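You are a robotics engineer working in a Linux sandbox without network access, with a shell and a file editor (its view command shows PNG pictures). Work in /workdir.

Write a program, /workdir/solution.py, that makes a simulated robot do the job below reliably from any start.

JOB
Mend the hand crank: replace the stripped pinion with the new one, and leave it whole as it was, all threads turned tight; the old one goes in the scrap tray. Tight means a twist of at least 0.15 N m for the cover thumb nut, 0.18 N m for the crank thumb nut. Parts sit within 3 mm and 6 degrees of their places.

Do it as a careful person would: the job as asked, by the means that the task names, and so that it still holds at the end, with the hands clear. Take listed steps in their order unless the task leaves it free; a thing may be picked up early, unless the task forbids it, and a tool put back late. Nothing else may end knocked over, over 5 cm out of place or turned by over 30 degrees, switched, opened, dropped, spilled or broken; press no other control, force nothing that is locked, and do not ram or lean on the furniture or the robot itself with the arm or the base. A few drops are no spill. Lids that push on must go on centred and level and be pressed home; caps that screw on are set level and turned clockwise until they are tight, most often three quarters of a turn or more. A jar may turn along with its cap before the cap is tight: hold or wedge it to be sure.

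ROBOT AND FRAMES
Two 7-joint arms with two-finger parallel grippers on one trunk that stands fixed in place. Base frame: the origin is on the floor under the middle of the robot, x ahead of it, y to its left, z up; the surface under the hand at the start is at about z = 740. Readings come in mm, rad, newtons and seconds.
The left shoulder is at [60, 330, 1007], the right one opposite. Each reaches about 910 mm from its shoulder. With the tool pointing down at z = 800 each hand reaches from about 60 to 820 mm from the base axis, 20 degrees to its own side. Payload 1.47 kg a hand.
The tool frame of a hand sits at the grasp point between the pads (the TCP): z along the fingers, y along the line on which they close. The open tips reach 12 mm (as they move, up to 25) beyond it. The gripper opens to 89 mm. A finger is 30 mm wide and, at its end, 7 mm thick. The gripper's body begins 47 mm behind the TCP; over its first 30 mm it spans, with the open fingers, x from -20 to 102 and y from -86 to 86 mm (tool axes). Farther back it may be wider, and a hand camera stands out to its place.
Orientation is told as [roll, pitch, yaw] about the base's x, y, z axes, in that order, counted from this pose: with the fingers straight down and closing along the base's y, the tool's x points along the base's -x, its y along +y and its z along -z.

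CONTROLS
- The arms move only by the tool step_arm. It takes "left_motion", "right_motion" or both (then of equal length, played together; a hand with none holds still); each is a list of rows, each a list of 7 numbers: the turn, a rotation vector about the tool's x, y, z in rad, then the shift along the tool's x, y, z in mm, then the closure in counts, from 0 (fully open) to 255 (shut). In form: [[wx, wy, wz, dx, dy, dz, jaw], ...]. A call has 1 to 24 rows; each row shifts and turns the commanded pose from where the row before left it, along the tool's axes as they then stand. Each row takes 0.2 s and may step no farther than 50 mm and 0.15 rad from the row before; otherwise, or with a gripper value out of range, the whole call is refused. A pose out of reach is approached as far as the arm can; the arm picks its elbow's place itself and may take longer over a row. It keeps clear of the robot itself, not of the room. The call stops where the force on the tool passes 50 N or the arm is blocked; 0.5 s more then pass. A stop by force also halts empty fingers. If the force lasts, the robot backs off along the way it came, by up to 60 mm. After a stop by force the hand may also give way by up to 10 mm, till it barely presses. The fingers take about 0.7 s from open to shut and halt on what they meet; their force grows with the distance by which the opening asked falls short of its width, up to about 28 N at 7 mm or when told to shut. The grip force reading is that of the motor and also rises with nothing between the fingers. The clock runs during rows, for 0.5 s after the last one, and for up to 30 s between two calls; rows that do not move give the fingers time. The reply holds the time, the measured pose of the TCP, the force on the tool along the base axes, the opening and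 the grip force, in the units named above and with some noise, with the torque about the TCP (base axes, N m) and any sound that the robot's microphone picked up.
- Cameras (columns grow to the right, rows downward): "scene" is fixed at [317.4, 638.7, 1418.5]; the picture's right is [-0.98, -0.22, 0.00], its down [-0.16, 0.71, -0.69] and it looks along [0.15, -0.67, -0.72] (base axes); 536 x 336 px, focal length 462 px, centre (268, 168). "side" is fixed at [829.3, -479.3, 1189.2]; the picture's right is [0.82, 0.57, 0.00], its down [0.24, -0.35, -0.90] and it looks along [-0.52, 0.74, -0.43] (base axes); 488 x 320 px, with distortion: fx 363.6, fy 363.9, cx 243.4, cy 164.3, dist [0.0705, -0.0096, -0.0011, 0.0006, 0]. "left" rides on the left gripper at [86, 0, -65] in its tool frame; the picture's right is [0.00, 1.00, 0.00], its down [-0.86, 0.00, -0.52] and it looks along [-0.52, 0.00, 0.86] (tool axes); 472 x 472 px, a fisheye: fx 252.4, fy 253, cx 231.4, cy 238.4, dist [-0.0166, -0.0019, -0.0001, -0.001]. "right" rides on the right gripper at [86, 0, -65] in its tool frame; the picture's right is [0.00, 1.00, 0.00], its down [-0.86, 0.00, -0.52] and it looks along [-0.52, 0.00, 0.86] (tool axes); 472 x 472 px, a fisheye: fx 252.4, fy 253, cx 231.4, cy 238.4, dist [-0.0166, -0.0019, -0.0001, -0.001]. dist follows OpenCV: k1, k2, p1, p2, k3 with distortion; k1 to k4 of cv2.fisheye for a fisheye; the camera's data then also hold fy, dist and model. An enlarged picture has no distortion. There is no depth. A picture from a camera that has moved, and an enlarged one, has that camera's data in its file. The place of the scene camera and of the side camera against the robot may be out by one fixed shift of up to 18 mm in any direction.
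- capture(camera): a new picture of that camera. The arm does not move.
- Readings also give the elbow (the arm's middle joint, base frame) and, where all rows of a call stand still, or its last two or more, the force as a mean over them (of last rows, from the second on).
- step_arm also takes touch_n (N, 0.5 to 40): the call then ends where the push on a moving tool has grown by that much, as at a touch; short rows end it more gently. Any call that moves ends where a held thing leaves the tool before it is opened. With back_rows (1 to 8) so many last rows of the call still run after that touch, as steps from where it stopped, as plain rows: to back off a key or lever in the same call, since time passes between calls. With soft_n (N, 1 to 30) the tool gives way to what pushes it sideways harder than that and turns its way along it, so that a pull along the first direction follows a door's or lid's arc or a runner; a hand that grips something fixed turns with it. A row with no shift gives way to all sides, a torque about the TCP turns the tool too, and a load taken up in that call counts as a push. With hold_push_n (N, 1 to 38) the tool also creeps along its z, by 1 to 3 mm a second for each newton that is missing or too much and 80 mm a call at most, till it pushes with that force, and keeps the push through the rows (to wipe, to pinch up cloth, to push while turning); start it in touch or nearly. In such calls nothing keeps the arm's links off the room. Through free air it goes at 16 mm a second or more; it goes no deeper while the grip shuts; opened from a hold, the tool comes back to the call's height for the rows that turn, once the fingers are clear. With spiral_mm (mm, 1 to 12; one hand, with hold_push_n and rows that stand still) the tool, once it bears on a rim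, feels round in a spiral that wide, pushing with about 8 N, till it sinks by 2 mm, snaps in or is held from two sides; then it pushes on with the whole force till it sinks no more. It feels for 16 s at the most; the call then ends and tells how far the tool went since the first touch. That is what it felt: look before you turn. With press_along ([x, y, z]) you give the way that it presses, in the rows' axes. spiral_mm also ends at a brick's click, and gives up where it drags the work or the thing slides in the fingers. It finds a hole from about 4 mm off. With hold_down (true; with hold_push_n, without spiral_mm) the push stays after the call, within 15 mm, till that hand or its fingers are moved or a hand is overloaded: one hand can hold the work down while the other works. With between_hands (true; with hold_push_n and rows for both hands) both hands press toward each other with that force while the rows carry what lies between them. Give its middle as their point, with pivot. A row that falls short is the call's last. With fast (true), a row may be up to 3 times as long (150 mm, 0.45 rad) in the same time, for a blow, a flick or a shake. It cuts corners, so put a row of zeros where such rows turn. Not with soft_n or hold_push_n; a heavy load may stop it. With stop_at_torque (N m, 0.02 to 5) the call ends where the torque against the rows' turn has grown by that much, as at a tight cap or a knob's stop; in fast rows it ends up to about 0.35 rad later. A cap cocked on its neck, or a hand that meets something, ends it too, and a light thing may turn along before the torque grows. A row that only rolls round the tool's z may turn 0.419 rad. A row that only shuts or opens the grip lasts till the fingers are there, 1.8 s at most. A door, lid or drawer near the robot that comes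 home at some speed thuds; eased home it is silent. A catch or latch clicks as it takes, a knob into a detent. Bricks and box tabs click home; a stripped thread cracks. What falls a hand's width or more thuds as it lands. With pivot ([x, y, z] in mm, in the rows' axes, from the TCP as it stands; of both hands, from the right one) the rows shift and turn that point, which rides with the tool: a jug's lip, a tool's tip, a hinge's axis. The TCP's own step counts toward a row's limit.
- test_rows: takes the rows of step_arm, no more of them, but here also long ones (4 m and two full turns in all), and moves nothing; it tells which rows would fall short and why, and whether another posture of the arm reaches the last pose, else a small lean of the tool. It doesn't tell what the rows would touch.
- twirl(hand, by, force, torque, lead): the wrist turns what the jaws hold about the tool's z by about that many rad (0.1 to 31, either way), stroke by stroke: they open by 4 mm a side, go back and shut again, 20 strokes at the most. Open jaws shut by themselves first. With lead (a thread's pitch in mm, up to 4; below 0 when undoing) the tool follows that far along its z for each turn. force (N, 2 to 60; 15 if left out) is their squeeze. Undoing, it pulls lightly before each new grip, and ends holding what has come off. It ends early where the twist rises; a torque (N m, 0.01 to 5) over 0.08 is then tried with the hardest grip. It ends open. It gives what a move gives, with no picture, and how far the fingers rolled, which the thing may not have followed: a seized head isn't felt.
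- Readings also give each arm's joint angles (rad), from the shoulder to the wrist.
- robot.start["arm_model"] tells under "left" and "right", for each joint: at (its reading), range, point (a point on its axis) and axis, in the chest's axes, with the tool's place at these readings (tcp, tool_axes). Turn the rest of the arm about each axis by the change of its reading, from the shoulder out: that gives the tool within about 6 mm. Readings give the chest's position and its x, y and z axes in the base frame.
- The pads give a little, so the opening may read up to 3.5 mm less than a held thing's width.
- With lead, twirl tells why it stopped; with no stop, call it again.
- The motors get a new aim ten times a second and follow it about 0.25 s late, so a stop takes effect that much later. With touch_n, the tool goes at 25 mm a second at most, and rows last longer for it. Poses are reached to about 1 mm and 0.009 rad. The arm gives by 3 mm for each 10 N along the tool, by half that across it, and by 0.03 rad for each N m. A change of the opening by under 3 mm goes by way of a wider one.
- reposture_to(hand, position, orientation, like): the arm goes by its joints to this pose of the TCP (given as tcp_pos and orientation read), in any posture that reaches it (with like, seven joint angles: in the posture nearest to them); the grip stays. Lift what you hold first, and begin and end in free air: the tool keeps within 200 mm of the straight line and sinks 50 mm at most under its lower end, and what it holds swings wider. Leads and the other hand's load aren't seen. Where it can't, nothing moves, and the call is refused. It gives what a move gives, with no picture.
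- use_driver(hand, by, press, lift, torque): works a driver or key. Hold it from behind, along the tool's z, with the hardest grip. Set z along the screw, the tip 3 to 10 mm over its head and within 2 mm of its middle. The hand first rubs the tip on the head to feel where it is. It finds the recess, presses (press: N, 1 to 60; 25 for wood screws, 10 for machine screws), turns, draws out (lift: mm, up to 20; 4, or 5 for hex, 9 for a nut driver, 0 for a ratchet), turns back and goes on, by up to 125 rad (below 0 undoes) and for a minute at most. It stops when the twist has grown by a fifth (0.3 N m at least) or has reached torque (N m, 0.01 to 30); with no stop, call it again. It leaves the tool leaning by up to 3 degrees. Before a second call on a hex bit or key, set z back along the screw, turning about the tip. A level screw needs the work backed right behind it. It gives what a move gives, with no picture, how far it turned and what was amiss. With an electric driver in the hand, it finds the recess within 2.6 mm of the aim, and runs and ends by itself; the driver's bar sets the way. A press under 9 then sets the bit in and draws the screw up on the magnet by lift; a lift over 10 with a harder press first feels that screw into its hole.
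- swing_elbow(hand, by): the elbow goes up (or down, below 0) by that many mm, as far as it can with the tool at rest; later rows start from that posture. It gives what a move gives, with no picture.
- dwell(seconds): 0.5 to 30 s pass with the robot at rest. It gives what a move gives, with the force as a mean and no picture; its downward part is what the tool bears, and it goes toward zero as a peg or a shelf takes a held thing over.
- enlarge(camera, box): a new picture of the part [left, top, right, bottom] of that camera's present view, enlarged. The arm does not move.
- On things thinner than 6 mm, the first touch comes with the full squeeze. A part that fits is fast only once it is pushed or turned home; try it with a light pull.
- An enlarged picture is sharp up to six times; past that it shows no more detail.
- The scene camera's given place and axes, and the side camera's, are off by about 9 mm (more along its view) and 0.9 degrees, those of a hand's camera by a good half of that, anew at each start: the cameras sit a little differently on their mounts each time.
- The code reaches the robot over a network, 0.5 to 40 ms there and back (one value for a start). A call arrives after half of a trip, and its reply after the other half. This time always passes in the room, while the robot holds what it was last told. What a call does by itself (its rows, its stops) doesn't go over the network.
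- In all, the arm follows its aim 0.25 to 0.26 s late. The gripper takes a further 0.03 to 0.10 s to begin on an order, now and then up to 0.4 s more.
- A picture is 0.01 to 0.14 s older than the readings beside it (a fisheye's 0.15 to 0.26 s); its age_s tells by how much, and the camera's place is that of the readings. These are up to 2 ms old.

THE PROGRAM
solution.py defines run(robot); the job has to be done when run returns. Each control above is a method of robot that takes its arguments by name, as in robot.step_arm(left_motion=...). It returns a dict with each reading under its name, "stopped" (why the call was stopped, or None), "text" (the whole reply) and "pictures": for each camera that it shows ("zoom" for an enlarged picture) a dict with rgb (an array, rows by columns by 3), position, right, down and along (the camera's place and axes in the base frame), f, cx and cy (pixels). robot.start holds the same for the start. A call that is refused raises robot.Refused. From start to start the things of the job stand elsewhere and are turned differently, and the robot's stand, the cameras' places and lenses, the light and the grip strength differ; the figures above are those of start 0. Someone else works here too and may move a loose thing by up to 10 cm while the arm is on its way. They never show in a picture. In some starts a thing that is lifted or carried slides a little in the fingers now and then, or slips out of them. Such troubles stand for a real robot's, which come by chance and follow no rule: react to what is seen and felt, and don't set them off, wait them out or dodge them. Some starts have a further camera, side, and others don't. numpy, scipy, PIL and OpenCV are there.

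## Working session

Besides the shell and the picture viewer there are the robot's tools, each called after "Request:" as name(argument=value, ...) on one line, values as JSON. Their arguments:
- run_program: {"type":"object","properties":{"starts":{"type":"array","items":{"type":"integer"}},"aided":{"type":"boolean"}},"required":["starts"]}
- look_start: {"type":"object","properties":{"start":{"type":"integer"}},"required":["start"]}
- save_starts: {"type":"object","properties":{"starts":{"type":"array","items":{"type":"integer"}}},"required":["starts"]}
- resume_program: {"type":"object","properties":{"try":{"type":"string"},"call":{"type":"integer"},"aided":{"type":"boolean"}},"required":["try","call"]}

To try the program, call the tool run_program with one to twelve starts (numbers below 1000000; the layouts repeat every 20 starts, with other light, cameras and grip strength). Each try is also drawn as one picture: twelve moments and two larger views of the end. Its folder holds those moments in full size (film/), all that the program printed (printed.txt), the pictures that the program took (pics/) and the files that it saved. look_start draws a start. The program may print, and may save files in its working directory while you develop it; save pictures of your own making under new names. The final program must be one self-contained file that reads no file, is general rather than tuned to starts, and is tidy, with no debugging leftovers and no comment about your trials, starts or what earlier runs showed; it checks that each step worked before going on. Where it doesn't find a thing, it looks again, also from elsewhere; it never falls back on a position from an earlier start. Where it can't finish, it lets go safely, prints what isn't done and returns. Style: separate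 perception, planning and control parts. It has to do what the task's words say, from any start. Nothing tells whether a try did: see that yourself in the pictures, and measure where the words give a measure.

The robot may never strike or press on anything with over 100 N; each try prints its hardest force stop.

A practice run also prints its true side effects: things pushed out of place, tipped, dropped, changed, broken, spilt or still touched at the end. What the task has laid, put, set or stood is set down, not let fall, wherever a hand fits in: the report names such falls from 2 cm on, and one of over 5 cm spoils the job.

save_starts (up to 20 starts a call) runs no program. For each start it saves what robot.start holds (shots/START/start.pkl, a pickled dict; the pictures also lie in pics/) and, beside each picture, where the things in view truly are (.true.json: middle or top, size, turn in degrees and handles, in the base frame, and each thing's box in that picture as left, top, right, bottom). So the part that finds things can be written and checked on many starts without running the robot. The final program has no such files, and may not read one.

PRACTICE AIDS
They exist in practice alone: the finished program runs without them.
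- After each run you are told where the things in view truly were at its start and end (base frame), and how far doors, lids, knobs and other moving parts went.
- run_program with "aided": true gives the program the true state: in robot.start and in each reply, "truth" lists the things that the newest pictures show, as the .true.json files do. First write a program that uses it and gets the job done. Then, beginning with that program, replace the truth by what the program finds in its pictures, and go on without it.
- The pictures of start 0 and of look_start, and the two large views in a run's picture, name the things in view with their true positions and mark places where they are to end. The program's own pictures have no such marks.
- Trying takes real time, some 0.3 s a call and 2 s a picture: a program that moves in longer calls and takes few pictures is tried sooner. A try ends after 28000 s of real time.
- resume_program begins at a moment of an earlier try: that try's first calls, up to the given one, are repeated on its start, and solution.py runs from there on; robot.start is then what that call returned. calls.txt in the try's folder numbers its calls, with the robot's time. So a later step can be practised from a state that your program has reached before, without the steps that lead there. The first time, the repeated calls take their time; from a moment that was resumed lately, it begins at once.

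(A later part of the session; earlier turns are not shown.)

```bash
cd /workdir && rm -rf runs/041_*/pics; for d in runs/041_*; do echo == $d; grep "CHAOS\|< clearing\|!! \|< locate\|touch=36\|CRASH" $d/log.txt | grep -v "Lost chaos" | sed 's/  */ /g' | cut -c1-135; done
```

```text
== runs/041_start239
 302.8 #217 CHAOS drop cover thumb nut corner (-57.7 35.9 21.1 | 0.0 -0.2 119.7)
 334.0 #243 < locate = (600.3 49.6 751.6 | 0.8 -1.1 -120.5)
 369.9 #249 < clearing cover thumb nut = [body (558.3 -30.6 752.1 | 0.0 0.0 -94.1) (568.0 106.1 788.2 | 0.0 0.0 85.9) (565.2 67.2 791.2
 382.9 #254 . r20 touch=36.0 [566.9, 76.2, 789.2] [-0. 0.01 -1.64] F [-0.7, 9.6, -2.3] T -0.09 w 15.0 j [ 1. 0.7 -0.6 1.7] 
 384.4 #255 . r5 touch=36.0 [565.3, 68.6, 789.3] [-0. 0.01 -1.63] F [0.7, 11.6, -2.5] T -0.04 w 14.3 j [ 1. 0.7 -0.6 1.7] 
 398.5 #264 !! rescue Lost the cover thumb nut may have moved in recover/rescue
 424.1 #286 < locate = (600.3 49.7 751.7 | 0.4 -0.5 -104.8)
 579.9 #399 !! lift Lost a part slipped out of the fingers in take_off/take/lift
 608.7 #423 < locate = (558.7 -27.7 775.8 | -0.1 0.1 -93.1)
== runs/041_start244
 163.7 #113 CHAOS drop crank thumb nut corner (-59.1 -30.5 71.5 | -0.1 0.0 90.2)
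 195.9 #138 < locate = (595.3 158.1 751.6 | -0.6 -2.3 12.0)
 232.4 #145 < clearing crank thumb nut = [body (649.0 75.2 752.0 | 0.0 0.0 -75.8) (613.7 215.2 788.8 | 0.0 17.2 104.2) (623.2 177.4 791
 251.5 #151 . r20 touch=36.0 [622.3, 192.9, 791.1] [-0. -0.28 -1.31] F [-7.4, 17.8, 1.3] T -0.28 w 15.4 j [ 0.5 0.6 -0.3 1.5] 
 253.6 #152 . r8 touch=36.0 [624.3, 174.3, 791.2] [ 0. -0.28 -1.32] F [-4.8, 12.4, -0.3] T -0.1 w 14.5 j [ 0.5 0.6 -0.3 1.6] 
 267.9 #161 !! rescue Lost the crank thumb nut may have moved in recover/rescue
 293.2 #183 < locate = (595.3 157.9 751.5 | -0.2 -1.1 -26.0)
 355.6 #230 !! reach_for Failure the hand can't get at the cover thumb nut in take_off/unscrew/reach_for
== runs/041_start245
 387.3 #292 CHAOS drop cover thumb nut corner (-56.7 -28.2 21.3 | 0.0 0.0 29.9)
 419.2 #318 < locate = (542.9 210.8 756.3 | -20.9 -21.4 -66.6)
 442.8 #324 !! clearing Failure the hand can't get at the cover thumb nut in recover/rescue/make_room/clearing
== runs/041_start250
 476.8 #373 CHAOS drop new pinion corner (-56.9 30.6 24.1 | -0.1 0.2 179.6)
 508.8 #399 < locate = (371.7 156.6 751.5 | -0.9 1.6 34.9)
 528.9 #405 < clearing new pinion = [body (396.8 72.5 752.0 | 0.0 0.0 -52.5) (308.8 187.1 788.8 | 0.0 17.2 127.5) (332.6 156.2 791.8 | 
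 542.7 #410 . r20 touch=36.0 [328.7, 160.7, 788.8] [-0.01 -0.28 -0.91] F [-5.1, 8.7, -0.4] T -0.04 w 14.1 j [ 0.5 -0.2 0.1 2.1] 
 543.8 #411 . r3 touch=36.0 [332.1, 155.7, 789.1] [-0.01 -0.28 -0.91] F [-7.0, 7.9, 0.0] T -0.02 w 14.1 j [ 0.5 -0.2 0.2 2.1] 
 558.1 #420 !! rescue Lost the new pinion may have moved in recover/rescue
 587.0 #443 < locate = (372.0 156.9 751.3 | -1.4 0.2 54.7)
== runs/041_start253
 287.4 #213 CHAOS drop cover thumb nut corner (-57.4 -28.5 22.3 | -0.2 0.1 30.2)
 319.5 #239 < locate = (363.4 56.6 751.4 | 0.2 2.1 179.0)
 354.6 #245 < clearing cover thumb nut = [body (425.2 -5.4 751.9 | 0.0 0.0 -64.0) (365.1 117.7 788.0 | 0.0 0.0 116.0) (382.2 82.7 791.0
 368.7 #250 . r20 touch=36.0 [379.0, 90.0, 788.9] [-0.01 0.02 -1.11] F [-7.7, 12.9, 2.8] T -0.09 w 14.3 j [ 0.7 0.1 -0. 2.7] 
 370.0 #251 . r4 touch=36.0 [382.0, 82.9, 789.0] [-0.01 0.02 -1.11] F [-6.9, 15.6, 4.9] T -0.08 w 14.3 j [ 0.8 0.1 -0.1 2.7] 
 384.5 #260 !! rescue Lost the cover thumb nut may have moved in recover/rescue
 411.3 #282 < locate = (363.5 56.5 751.5 | -0.6 -1.8 1.9)
 611.2 #423 CHAOS drop stripped pinion corner (63.0 -6.4 27.8 | -0.7 -57.5 -89.3)
 645.8 #450 < locate = (449.2 -107.0 751.5 | 0.5 -0.8 67.6)
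 673.4 #459 !! clearing Failure the hand can't get at the stripped pinion in recover/rescue/make_room/clearing
```

```bash
cd /workdir && ls && cat cfg.json && cat build.sh && ls runs | tail -20 && wc -l src/*
```

```text
arm.py
base.py
build.sh
cal.pkl
cal17.pkl
cases
cfg.json
collect1.py
collect2.py
dev.py
e1.py
e2.py
ev.sh
ex.py
exp.py
exp1.py
exp_rec.py
f1.py
f2.py
fitm.py
hooks.py
hues.pkl
lg.sh
mont.py
o0.txt
o1.txt
pics
prm.pkl
prm1.pkl
prog.py
rg.sh
runs
shots
show.sh
solution.py
src
src_bak_031
src_bak_035
src_bak_039
src_v1
start0
sum.py
sv.py
t1.py
t10.py
t11.py
t12.py
t13.py
t14.py
t15.py
t16.py
t17.py
t18.py
t19.py
t2.py
t20.py
t21.py
t22.py
t23.py
t24.py
t25.py
t26.py
t3.py
t4.py
t5.py
t6.py
t7.py
t8.py
t9.py
th.py
tum.py
v
{"chaos":1,"last":8,"corner":{
"239":{"3":["body",-58,36,3]},
"244":{"1":["body",-58,-30,3],"6":["tray",0,54,2]},
"245":{"4":["body",-57,-28,3]},
"250":{"7":["body",-58,30,3]},
"253":{"3":["body",-57,-29,3],"6":["tray",63,0,2,-1.0]}}}
#!/bin/bash
cd /workdir; cat $(LC_ALL=C ls src/p*.py) > solution.py; [ "$1" = final ] || cat hooks.py >> solution.py; python3 -c "import solution" && wc -l solution.py
039_start131
039_start132
039_start133
039_start134
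039_start135
039_start136
039_start137
039_start138
039_start139
040_start239
040_start244
040_start245
040_start250
040_start253
040_start258
041_start239
041_start244
041_start245
041_start250
041_start253
   81 src/p1_head.py
  263 src/p2_model.py
  354 src/p3_vision.py
  138 src/p3b_tumbled.py
  389 src/p4_plan.py
  186 src/p5_hand.py
  632 src/p6_work.py
 2043 total
```

```bash
cd /workdir && cat src/p4_plan.py
```

```text
# ================================================================ planning

SHOULDERS = {"left": np.array([60.0, 330.0, 1007.0]), "right": np.array([60.0, -330.0, 1007.0])}
SHOULDER = SHOULDERS["left"]
CAMERA = np.array([86.0, 0.0, 64.0])
WRIST = np.array([0.0, 0.0, 240.0])
WRIST_RANGE = 2.6
PITCH_RANGE = (-1.0, 0.6)
PUSH_LENGTH, PUSH_OPENING = 25.0, 14.0
PAD_POINTS = [np.array([x, 0.0, z]) for z in (-19, -22, -25) for x in (0, 4, -4, 8, -8)]


def azimuth(position, side="left"):
    return np.arctan2(*(position[:2] - SHOULDERS[side][:2])[::-1])


def within_reach(pose):
    """Whether the arm can hold the hand at this pose and a little above it, with room for the wrist to turn."""
    wrist = apply(pose, WRIST) + [0, 0, 40]
    bearing = azimuth(wrist)
    return (distance(wrist, SHOULDER) > 200 and np.linalg.norm(wrist - SHOULDER) < 705
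            and pose[:3, 2] @ heading(bearing) < 0.6 and abs(wrap(yaw_of(pose) - bearing)) <= WRIST_RANGE + 0.15)


def looking_at(point, yaw, height, ahead=0.0, pitch=0.0):
    """The hand's pose that has the camera at some height over a point, or so far beyond it."""
    return pitched(point + [0, 0, height] + ahead * heading(yaw), yaw, pitch) @ frame(-CAMERA)


def viewpoint(point, yaw, height, ahead=0.0):
    """A pose in reach, turned as little as may be from that yaw, for looking down on a point."""
    for pitch, back in ((0, 0), (0, 50), (-0.4, 50), (-0.8, 120)):
        for turn in (0, 0.4, -0.4, 0.8, -0.8, 1.4, -1.4, 2.2, -2.2, np.pi):
            pose = looking_at(point, yaw + turn, height, ahead - back, pitch)
            if within_reach(pose):
                return pose
    raise Failure("the arm can't get to where it is needed")


def hand_boxes(opening):
    """Boxes round the hand and the wrist, in the hand's frame, each as its lowest and its highest corner."""
    tip, half = -tip_reach(opening), opening / 2
    boxes = [[[-20, -half - 42, tip + 48], [20, half + 42, 77]], [[-20, -35, 47], [102, 35, 100]],
             [[-42, -86, 77], [42, 86, 110]], [[-55, -86, 110], [55, 86, 220]], [[-115, -115, 220], [115, 115, 320]]]
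    for outer, z in ((half + 8, tip), (half + 16, tip + 7)):
        boxes += [[[-15, half, z], [15, outer, 40]], [[-15, -outer, z], [15, -half, 40]]]
    return np.array(boxes, float)


def filling(boxes, spacing=15.0):
    """Points that fill some boxes, corners included."""
    return np.vstack([list(product(*(np.linspace(a, b, int((b - a) / spacing) + 2) for a, b in corners.T)))
                      for corners in boxes])


def clearance(pose, boxes, obstacles):
    """How far the hand's boxes are from the nearest obstacle; gaps along the fingers, better known, count more."""
    local = apply(np.linalg.inv(pose), obstacles)
    local = local[np.abs(local[:, :2]).max(axis=1) < 140]
    gaps = np.maximum(np.maximum(boxes[:, :1] - local, local - boxes[:, 1:]), 0)
    return np.linalg.norm(gaps * [1, 1, 4], axis=-1).min(initial=40.0)


def sweep(start, goal, turn, count):
    """Poses along the straight way between two poses, which turns by so much about the vertical."""
    lean = Rotation.from_matrix(upright([0, 0, 0], -turn)[:3, :3] @ goal[:3, :3] @ start[:3, :3].T).as_rotvec()
    return [upright(start[:3, 3] + share * (goal[:3, 3] - start[:3, 3]), share * turn)
            @ twist(np.r_[0, 0, 0, share * lean]) @ frame([0, 0, 0], start[:3, :3])
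            for share in np.linspace(0, 1, count + 1)]


def backed_off(pose, by):
    """The pose moved as nearly upward as it can be while the fingers stay in their planes."""
    way = np.array([0, 0, 1]) - pose[2, 1] * pose[:3, 1]
    return frame(by * way / np.linalg.norm(way)) @ pose


def righting(lean):
    """The hand's pitch that stands a part upright which leans so in it, or else lays it on its side."""
    pitch = np.clip(-lean, *PITCH_RANGE)
    return pitch if abs(lean + pitch) < 0.5 else np.clip(np.sign(lean) * np.pi / 2 - lean, *PITCH_RANGE)


def standing(shape, hold, place, yaw, pitch=0.0):
    """The hand's pose that has a held part righted, then tipped by a further pitch, and resting on a place."""
    up = hold[:3, :3] @ shape.stance[2, :3]
    lean = np.arctan2(up[0], up[2]) if abs(up[1]) < 0.7 else 0.0
    pose = pitched([0, 0, 0], yaw, righting(lean) + pitch)
    return frame(place - shape.solid.foot(pose @ hold)) @ pose


def catches(shape, pose):
    """Ways to take a part at any pose, the best first: the cost, the grip's frame, its width and the lean left."""
    found = []
    for (grip, width), angle in product(shape.grips, np.radians(np.arange(-180, 180, 5))):
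        turned = pose @ grip @ pitched([0, 0, 0], 0, angle)
        pitch, laid = np.arctan2(-turned[2, 0], turned[2, 2]), righting(-angle)
        if abs(turned[2, 1]) < 0.6 and PITCH_RANGE[0] <= pitch <= PITCH_RANGE[1]:
            lean = abs(laid - angle) + tilt_of(grip)
            cost = (10 * lean + abs(pitch) + abs(laid) + 8 * abs(turned[2, 1])
                    + 0.03 * np.linalg.norm(grip[:3, 3] - shape.grip[:3, 3]))
            found.append((cost, turned, width, lean))
    return sorted(found, key=itemgetter(0))


def next_grasps(shape, pose):
    """Hand poses, with the width, that work with a part standing at this pose, or that right it if it lies."""
    if tilt_of(pose) < 0.8:
        return [] if shape.small else [(levelled(pose) @ shape.grip, shape.width)]
    return [(grip @ frame(-PAD_POINTS[0]), width) for _, grip, width, lean in catches(shape, pose) if lean < 0.2][:6]


def has_room(pose, width, obstacles, room):
    """Whether the hand, open round something of that width, has so much room at this pose, turned a little or not."""
    poses = [frame(pose[:3, 3], upright([0, 0, 0], turn)[:3, :3] @ pose[:3, :3]) for turn in (-0.1, 0.1)]
    return (all(map(within_reach, poses))
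            and all(clearance(turned, hand_boxes(width + 24), obstacles) > room for turned in poses))


def slides_freely(skin, side, obstacles):
    """Whether nothing stands in the way of a thing that is pushed at one of its sides."""
    own, others = (apply(np.linalg.inv(side), points) for points in (skin, obstacles))
    low, high = own.min(axis=0) - 5, own.max(axis=0) + 5
    return not np.all((others > low - [PUSH_LENGTH + 3, 0, 0]) & (others < [low[0], *high[1:]]), axis=1).any()


def pushes(side, obstacles):
    """The hand's first and last poses for pushing a side of a thing. It rises a little, so as not to bear down."""
    boxes = hand_boxes(PUSH_OPENING)
    for turn, pitch in ((0, 0), (np.pi, 0), (0, 0.3), (np.pi, -0.3), (np.pi / 2, 0), (-np.pi / 2, 0)):
        start, end = (side @ pitched([15 + gap, 0, rise + 6 * abs(pitch)], turn, pitch)
                      @ frame([0, 0, tip_reach(PUSH_OPENING)]) for gap, rise in ((14, 0), (-PUSH_LENGTH, 3)))
        if (within_reach(start) and within_reach(end)
                and all(clearance(raised(start, by), boxes, obstacles) > 4 for by in range(0, 100, 20))
                and clearance(frame(-14 * side[:3, 0]) @ start, boxes[:5], obstacles) > 4):
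            yield start, end


def clear_of_floor(pose, opening, floor):
    """The pose, raised as far as is needed for no part of the hand to be under a floor."""
    return raised(pose, max(floor - apply(pose, filling(hand_boxes(opening), np.inf))[:, 2].min(), 0))


def holds_well(shape, hold):
    """Whether a held part sits in the fingers about as it was taken."""
    slide = apply(hold, shape.grip[:3, 3] * [not shape.small, 1, 1])
    return abs(slide[0]) < 9 and abs(slide[2]) < 4.5 and tilt_of(hold) < 0.25


def sits(part, body, pose):
    """Whether a part at that pose is on its seat."""
    off = np.linalg.inv(body @ part.seat) @ pose
    return np.linalg.norm(off[:3, 3]) < 2.2 and (part.shape.small or abs(yaw_of(off)) < 0.08)


def lies_on_seat(part, body, pose):
    """Whether a part at that roughly known pose has fallen back on to its seat."""
    middle = part.shape.solid.middle
    return np.linalg.norm(apply(body @ part.seat, middle) - apply(pose, middle)) < 3 and tilt_of(pose) < 0.45


class Relief:
    """The heights of some obstacles, spread sideways by a margin, over a level ground."""
    CELL, MARGIN, HEADROOM = 4.0, 16.0, 14.0

    def __init__(self, obstacles, ground):
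        self.low = obstacles[:, :2].min(axis=0) - 2 * self.MARGIN
        size = (obstacles[:, :2].max(axis=0) + 2 * self.MARGIN - self.low) / self.CELL
        self.heights = np.full(size.astype(int), ground, np.float32)
        np.maximum.at(self.heights, self._cells(obstacles), obstacles[:, 2])
        span = int(2 * self.MARGIN / self.CELL) + 1
        self.heights = cv2.dilate(self.heights, cv2.getStructuringElement(cv2.MORPH_ELLIPSE, (span, span)))

    def _cells(self, points):
        cells = np.clip((points[:, :2] - self.low) / self.CELL, 0, np.array(self.heights.shape) - 1)
        return tuple(cells.astype(int).T)

    def over(self, pose, bulk):
        """The pose, raised as far as is needed for these points of it to be over everything."""
        points = apply(pose, bulk)
        return raised(pose, max((self.heights[self._cells(points)] - points[:, 2]).max() + self.HEADROOM, 0))

    def route(self, way, bulk, climb):
        """The poses of a way, raised to pass over everything, with no more than some climb between two."""
        heights = maximum_filter1d([self.over(pose, bulk)[2, 3] for pose in way], 3)
        steps = np.arange(len(way))
        heights = (heights - climb * np.abs(steps - steps[:, None])).max(axis=1)
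        return [raised(pose, height - pose[2, 3]) for pose, height in zip(way, heights)]


class Bench:
    """What is known of the mat and the things on it, and where the hand has room."""

    def __init__(self):
        self.floor = 752.0
        self.low, self.high = np.array([350.0, -260.0]), np.array([670.0, 540.0])
        self.colour = self.body = self.tray = None
        self.clutter = np.empty((0, 3))
        self.before_pushing = {}
        self.crank_nut = Part("crank thumb nut", CRANK_NUT, upright([0, 0, 76]))
        self.crank_arm = Part("crank arm", CRANK_ARM, upright([0, 0, 60]))
        self.cover_nuts = [Part("cover thumb nut", COVER_NUT, raised(stud, 47)) for stud in STUDS]
        self.cover = Part("gear cover", COVER, upright([0, 0, 24]))
        self.old_pinion = Part("stripped pinion", STRIPPED_PINION, upright([48, 0, 26]))
        self.new_pinion = Part("new pinion", PINION, upright([48, 0, 26]), loose=upright([0, 0, 0]))
        self.parts = [self.crank_nut, self.crank_arm, *self.cover_nuts, self.cover, self.old_pinion, self.new_pinion]

    def pose_of(self, part):
        return self.body @ part.seat if part.seated else part.loose

    def crank_edges(self):
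        """The edges that the body and the parts on it show from above."""
        edges = PLATE_EDGES + AXLE_EDGES + STUD_EDGES
        if not self.crank_arm.seated:
            edges += HUB_EDGES
        if self.cover.seated:
            cover = COVER.edges.moved(self.cover.seat).where(lambda x, y, z: z < 50)
            for nut in self.cover_nuts:
                if nut.seated:
                    cover = cover.where(lambda x, y, z: np.hypot(x - nut.seat[0, 3], y - nut.seat[1, 3]) > 16)
            edges += cover
        else:
            edges += GEARBOX_EDGES
            if not (self.old_pinion.seated or self.new_pinion.seated):
                edges += PIN_EDGES
        if self.crank_arm.seated:
            edges = edges.where(lambda x, y, z: (x > 0) | (abs(y) > 20) | (z > 70))
        for nut in (self.crank_nut, *self.cover_nuts):
            if nut.seated:
                edges += nut.shape.edges.moved(nut.seat).where(lambda x, y, z: z > nut.seat[2, 3] + 13.5)
        return edges

    def solids(self, without=None):
        """The solid and the pose of everything on the mat but one part."""
        parts = [(part.shape.solid, self.pose_of(part)) for part in self.parts if not part.held and part is not without]
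        return [(BODY, self.body), *parts] + [(TRAY, self.tray)] * (self.tray is not None)

    def things(self, without=None):
        return np.vstack([self.clutter] + [apply(pose, solid.skin) for solid, pose in self.solids(without)])

    def over_ground(self, points):
        """How far the lowest of some points is over the mat, or over the table round it."""
        beside = np.any((points[:, :2] < self.low - 4) | (points[:, :2] > self.high + 4), axis=1)
        return (points[:, 2] - self.floor + MAT_THICKNESS * beside).min()

    def obstacles(self, without=None, leeway=0.0):
        """The things on the mat, and whatever may stand at its ends or lean, some leeway off, behind it."""
        lying = [part.shape.solid.foot(part.loose)[0] for part in self.parts if not part.seated and not part.held]
        foot = max(self.high[0] + 12, max(lying, default=0.0) + 20) + leeway
        y, height = np.meshgrid(np.arange(self.low[1], self.high[1], 20.0), np.arange(0.0, 260.0, 12.0))
        leaflet = np.column_stack([(foot + 0.6 * height).ravel(), y.ravel(), height.ravel()])
        ends = list(product(np.arange(self.low[0], self.high[0] + 60, 10.0), (self.low[1] - 5, self.high[1] + 5),
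                            np.arange(15.0, 106.0, 15.0)))
        around = np.vstack([leaflet, ends]) + [0, 0, self.floor]
        return around if self.body is None else np.vstack([around, self.things(without)])

    def hideouts(self, part, strays):
        """Where a lost part may be: at some stray patches on the mat, on the things near by, or beside the mat."""
        solid, things, tile = part.shape.solid, self.things(without=part), 56.0
        last = at_height(solid.foot(part.loose), self.floor)
        guesses = [part.loose] + [raised(self.body @ part.seat, rise) for rise in np.arange(0, part.shape.entry + 6, 5)]

        def hideout(place, reach):
            under = np.abs(things - place)[:, :2].max(axis=1) < reach + 0.3 * solid.extent
            likely = [pose for pose in guesses if distance(apply(pose, solid.middle), place) < reach + 10]
            return Hideout(place, reach, (things[under, 2] - place[2]).max(initial=3.0), likely)

        patches = [at_height(blob.points.mean(axis=0), self.floor) for blob in strays if blob.area > 12 * solid.extent]
        tiles = np.unique(np.round((things - last) / tile) * [tile, tile, 0], axis=0) + last
        beside = np.array(list(product((self.low[0] - 8 - tile / 2, self.high[0] + 8 + tile / 2),
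                                       np.arange(self.low[1], self.high[1], tile), [self.floor - MAT_THICKNESS])))
        nearest = partial(sorted, key=partial(distance, last))
        return ([hideout(place, 14 + 0.3 * solid.extent) for place in nearest(patches)[:4]]
                + [hideout(place, tile / 2 + 4) for place in nearest(nearest(tiles)[:12] + nearest(beside)[:14])])

    def grasp(self, part, yaw, blocked=(), least_room=3.0):
        """The hand's pose for working with a part, if any: with room, near that yaw, and unlike the blocked yaws."""
        shape, pose = part.shape, self.pose_of(part)
        turns = [0.0] if part.seated and shape.period else np.arange(0, 6.28, shape.period or np.pi / 36)
        options = (levelled(pose) @ upright([0, 0, 0], turn) @ shape.grip for turn in turns)
        boxes, obstacles = hand_boxes(shape.width + 11), self.obstacles(without=part)
        scored = []
        for option in filter(within_reach, options):
            room, turned = clearance(option, boxes, obstacles), yaw_of(option)
            if part.seated or room > least_room:
                repeats = sum(abs(wrap(turned - other, np.pi)) < 0.7 for other in blocked)
                scored.append((min(room, 15) - 3 * abs(wrap(turned - yaw)) - 30 * repeats, option))
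        return max(scored, key=itemgetter(0))[1] if scored else None

    def rescues(self, part):
        """Hand poses, with the width and the opening, that take a part however it lies; those that right it first."""
        shape, corners, options = part.shape, filling(hand_boxes(30), np.inf), []
        for cost, grip, width, _ in catches(shape, part.loose):
            for pad in PAD_POINTS:
                pose = grip @ frame(-pad)
                if self.over_ground(apply(pose, corners)) > 0.5 and within_reach(pose):
                    fall = -apply(standing(shape, np.linalg.inv(pose) @ part.loose, 0.0, 0.0), corners)[:, 2].min()
                    options.append((cost + 0.1 * np.linalg.norm(pad - PAD_POINTS[0]) + 0.2 * max(fall, 0), pose, width))
        options.sort(key=itemgetter(0))
        for room, spread, leeway in ((4.0, 12, 0), (2.5, 9, 0), (1.0, 7, 0), (2.5, 9, 25)):
            obstacles = self.obstacles(leeway=leeway)
            for _, pose, width in options:
                opening = min(width + spread, OPENINGS[-1])
                if all(clearance(backed_off(pose, by), hand_boxes(opening), obstacles) > room for by in (0, 14, 30)):
                    yield pose, width, opening

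    def clearing(self, part):
        """A small push that gives the fingers room at a part: the thing, its new pose and the hand's two poses."""
        foot, obstacles = part.shape.solid.foot(part.loose), self.obstacles()
        for thing, solid, sides in (("tray", TRAY, TRAY_SIDES), ("body", BODY, BODY_SIDES)):
            pose = getattr(self, thing)
            skin, home = apply(pose, solid.skin), self.before_pushing.setdefault(thing, pose[:3, 3])
            if foot[2] > self.floor + 8 or cKDTree(skin).query(foot)[0] > part.shape.solid.extent + 40:
                continue
            for side in sorted(pose @ np.array(sides), key=lambda side: side[:3, 0] @ (pose[:3, 3] - foot)):
                after, moved = copy(self), frame(-PUSH_LENGTH * side[:3, 0]) @ pose
                setattr(after, thing, moved)
                push = next(pushes(side, obstacles), None)
                if (push and distance(moved[:3, 3], home) < 40 and slides_freely(skin, side, obstacles)
                        and next(after.rescues(part), None)):
                    return thing, moved, *push
        raise Failure(f"the hand can't get at the {part.name}")

    def placing(self, part, hold, yaw):
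        """The hand's pose, as near to that yaw as the part allows, that has the held part on its seat."""
        seat, wanted = self.body @ part.seat, yaw + yaw_of(hold)
        if part.shape.period:
            wanted -= wrap(wanted - yaw_of(seat), part.shape.period)
        return upright(seat[:3, 3], wanted) @ np.linalg.inv(hold)

    def parking(self, shape, hold, width, start):
        """The nearest place on the bare mat, and the hand's yaw, for a held part, well clear of everything else."""
        cell, obstacles, boxes = 4.0, self.obstacles(), hand_boxes(width + 16)
        free = np.ones(((self.high - self.low) / cell).astype(int) + 1, np.uint8)

        def cells(points):
            return tuple(np.clip((points[..., :2] - self.low) / cell, 0, np.array(free.shape) - 1).astype(int).T)

        free[cells(self.things())] = 0
        free[[0, -1]] = free[:, [0, -1]] = 0
        room = cell * cv2.distanceTransform(free, cv2.DIST_L2, 5)
        places = np.array(list(product(*map(np.arange, self.low, self.high, (16.0, 16.0)), [self.floor])))
        places = np.array([place for place in places if 300 < distance(place, SHOULDER) < 600])
        options = []
        for turn in np.arange(-4, 5) * np.pi / 4:
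            hand = standing(shape, hold, 0.0, yaw_of(start) + turn)
            gaps = room[cells(places[:, None] + apply(hand @ hold, shape.solid.rims.points[::4]))].min(axis=0)
            wanted = 40 if tilt_of(hand @ hold) < 0.2 else 80
            costs = np.hypot(*(places - start[:3, 3])[:, :2].T) + 60 * abs(turn) + 12 * np.maximum(wanted - gaps, 0)
            grasps = next_grasps(shape, hand @ hold)
            options += [(cost, gap, place, hand, grasps) for cost, gap, place in zip(costs, gaps, places)]
        options.sort(key=itemgetter(0))
        for part_room, hand_room, next_room in ((27, 18, 6), (27, 10, 6), (14, 10, 3), (14, 4, 3), (14, 4, -1)):
            for _, gap, place, hand, grasps in options:
                hand = frame(place) @ hand
                if gap > part_room and within_reach(hand) and clearance(hand, boxes, obstacles) > hand_room:
                    rooms = (has_room(frame(place) @ grasp, span, obstacles, next_room) for grasp, span in grasps)
                    if not grasps or any(rooms):
                        return place, yaw_of(hand)
        raise Failure("the mat has no free place")

    def scrapping(self, shape, hold, yaw):
        """A place in the tray for a held part, and the hand's yaw and pitch there."""
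        boxes, obstacles = hand_boxes(shape.width + 9), self.obstacles()
        scored = []
        for x, turn, pitch in product((0, 18, -18), np.arange(12) * np.pi / 6, (0.0, -0.2, -0.4, -0.6)):
            option = apply(self.tray, [x, 0, TRAY_FLOOR]), yaw_of(self.tray) + turn, pitch
            hand = standing(shape, hold, *option)
            if within_reach(hand):
                room = clearance(hand, boxes, obstacles[obstacles[:, 2] > self.floor + TRAY_FLOOR + 2])
                scored.append((min(room, 12) + 20 * pitch - 0.1 * abs(x) - abs(wrap(option[1] - yaw)), option))
        if not scored:
            raise Failure("the scrap tray is out of reach")
        return max(scored, key=itemgetter(0))[1]

    def in_tray(self, point):
        return bool(np.all(np.abs(apply(np.linalg.inv(self.tray), point)) < TRAY_SIZE * [0.5, 0.5, 1]))

    def free_turn(self, part):
        """The longest span of yaws through which the hand can turn on a nut."""
        position = apply(self.body @ part.seat, part.shape.grip[:3, 3])
        yaws = azimuth(position) + np.linspace(-WRIST_RANGE, WRIST_RANGE, 27)
        boxes, obstacles = hand_boxes(part.shape.width + 8), self.obstacles(without=part)
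        room = np.array([clearance(upright(position, yaw), boxes, obstacles) for yaw in yaws])
        free = np.flatnonzero(room >= min(6.0, np.median(room)))
        span = max(np.split(free, np.flatnonzero(np.diff(free) > 1) + 1), key=len)
        return yaws[span[0]], yaws[span[-1]]
```

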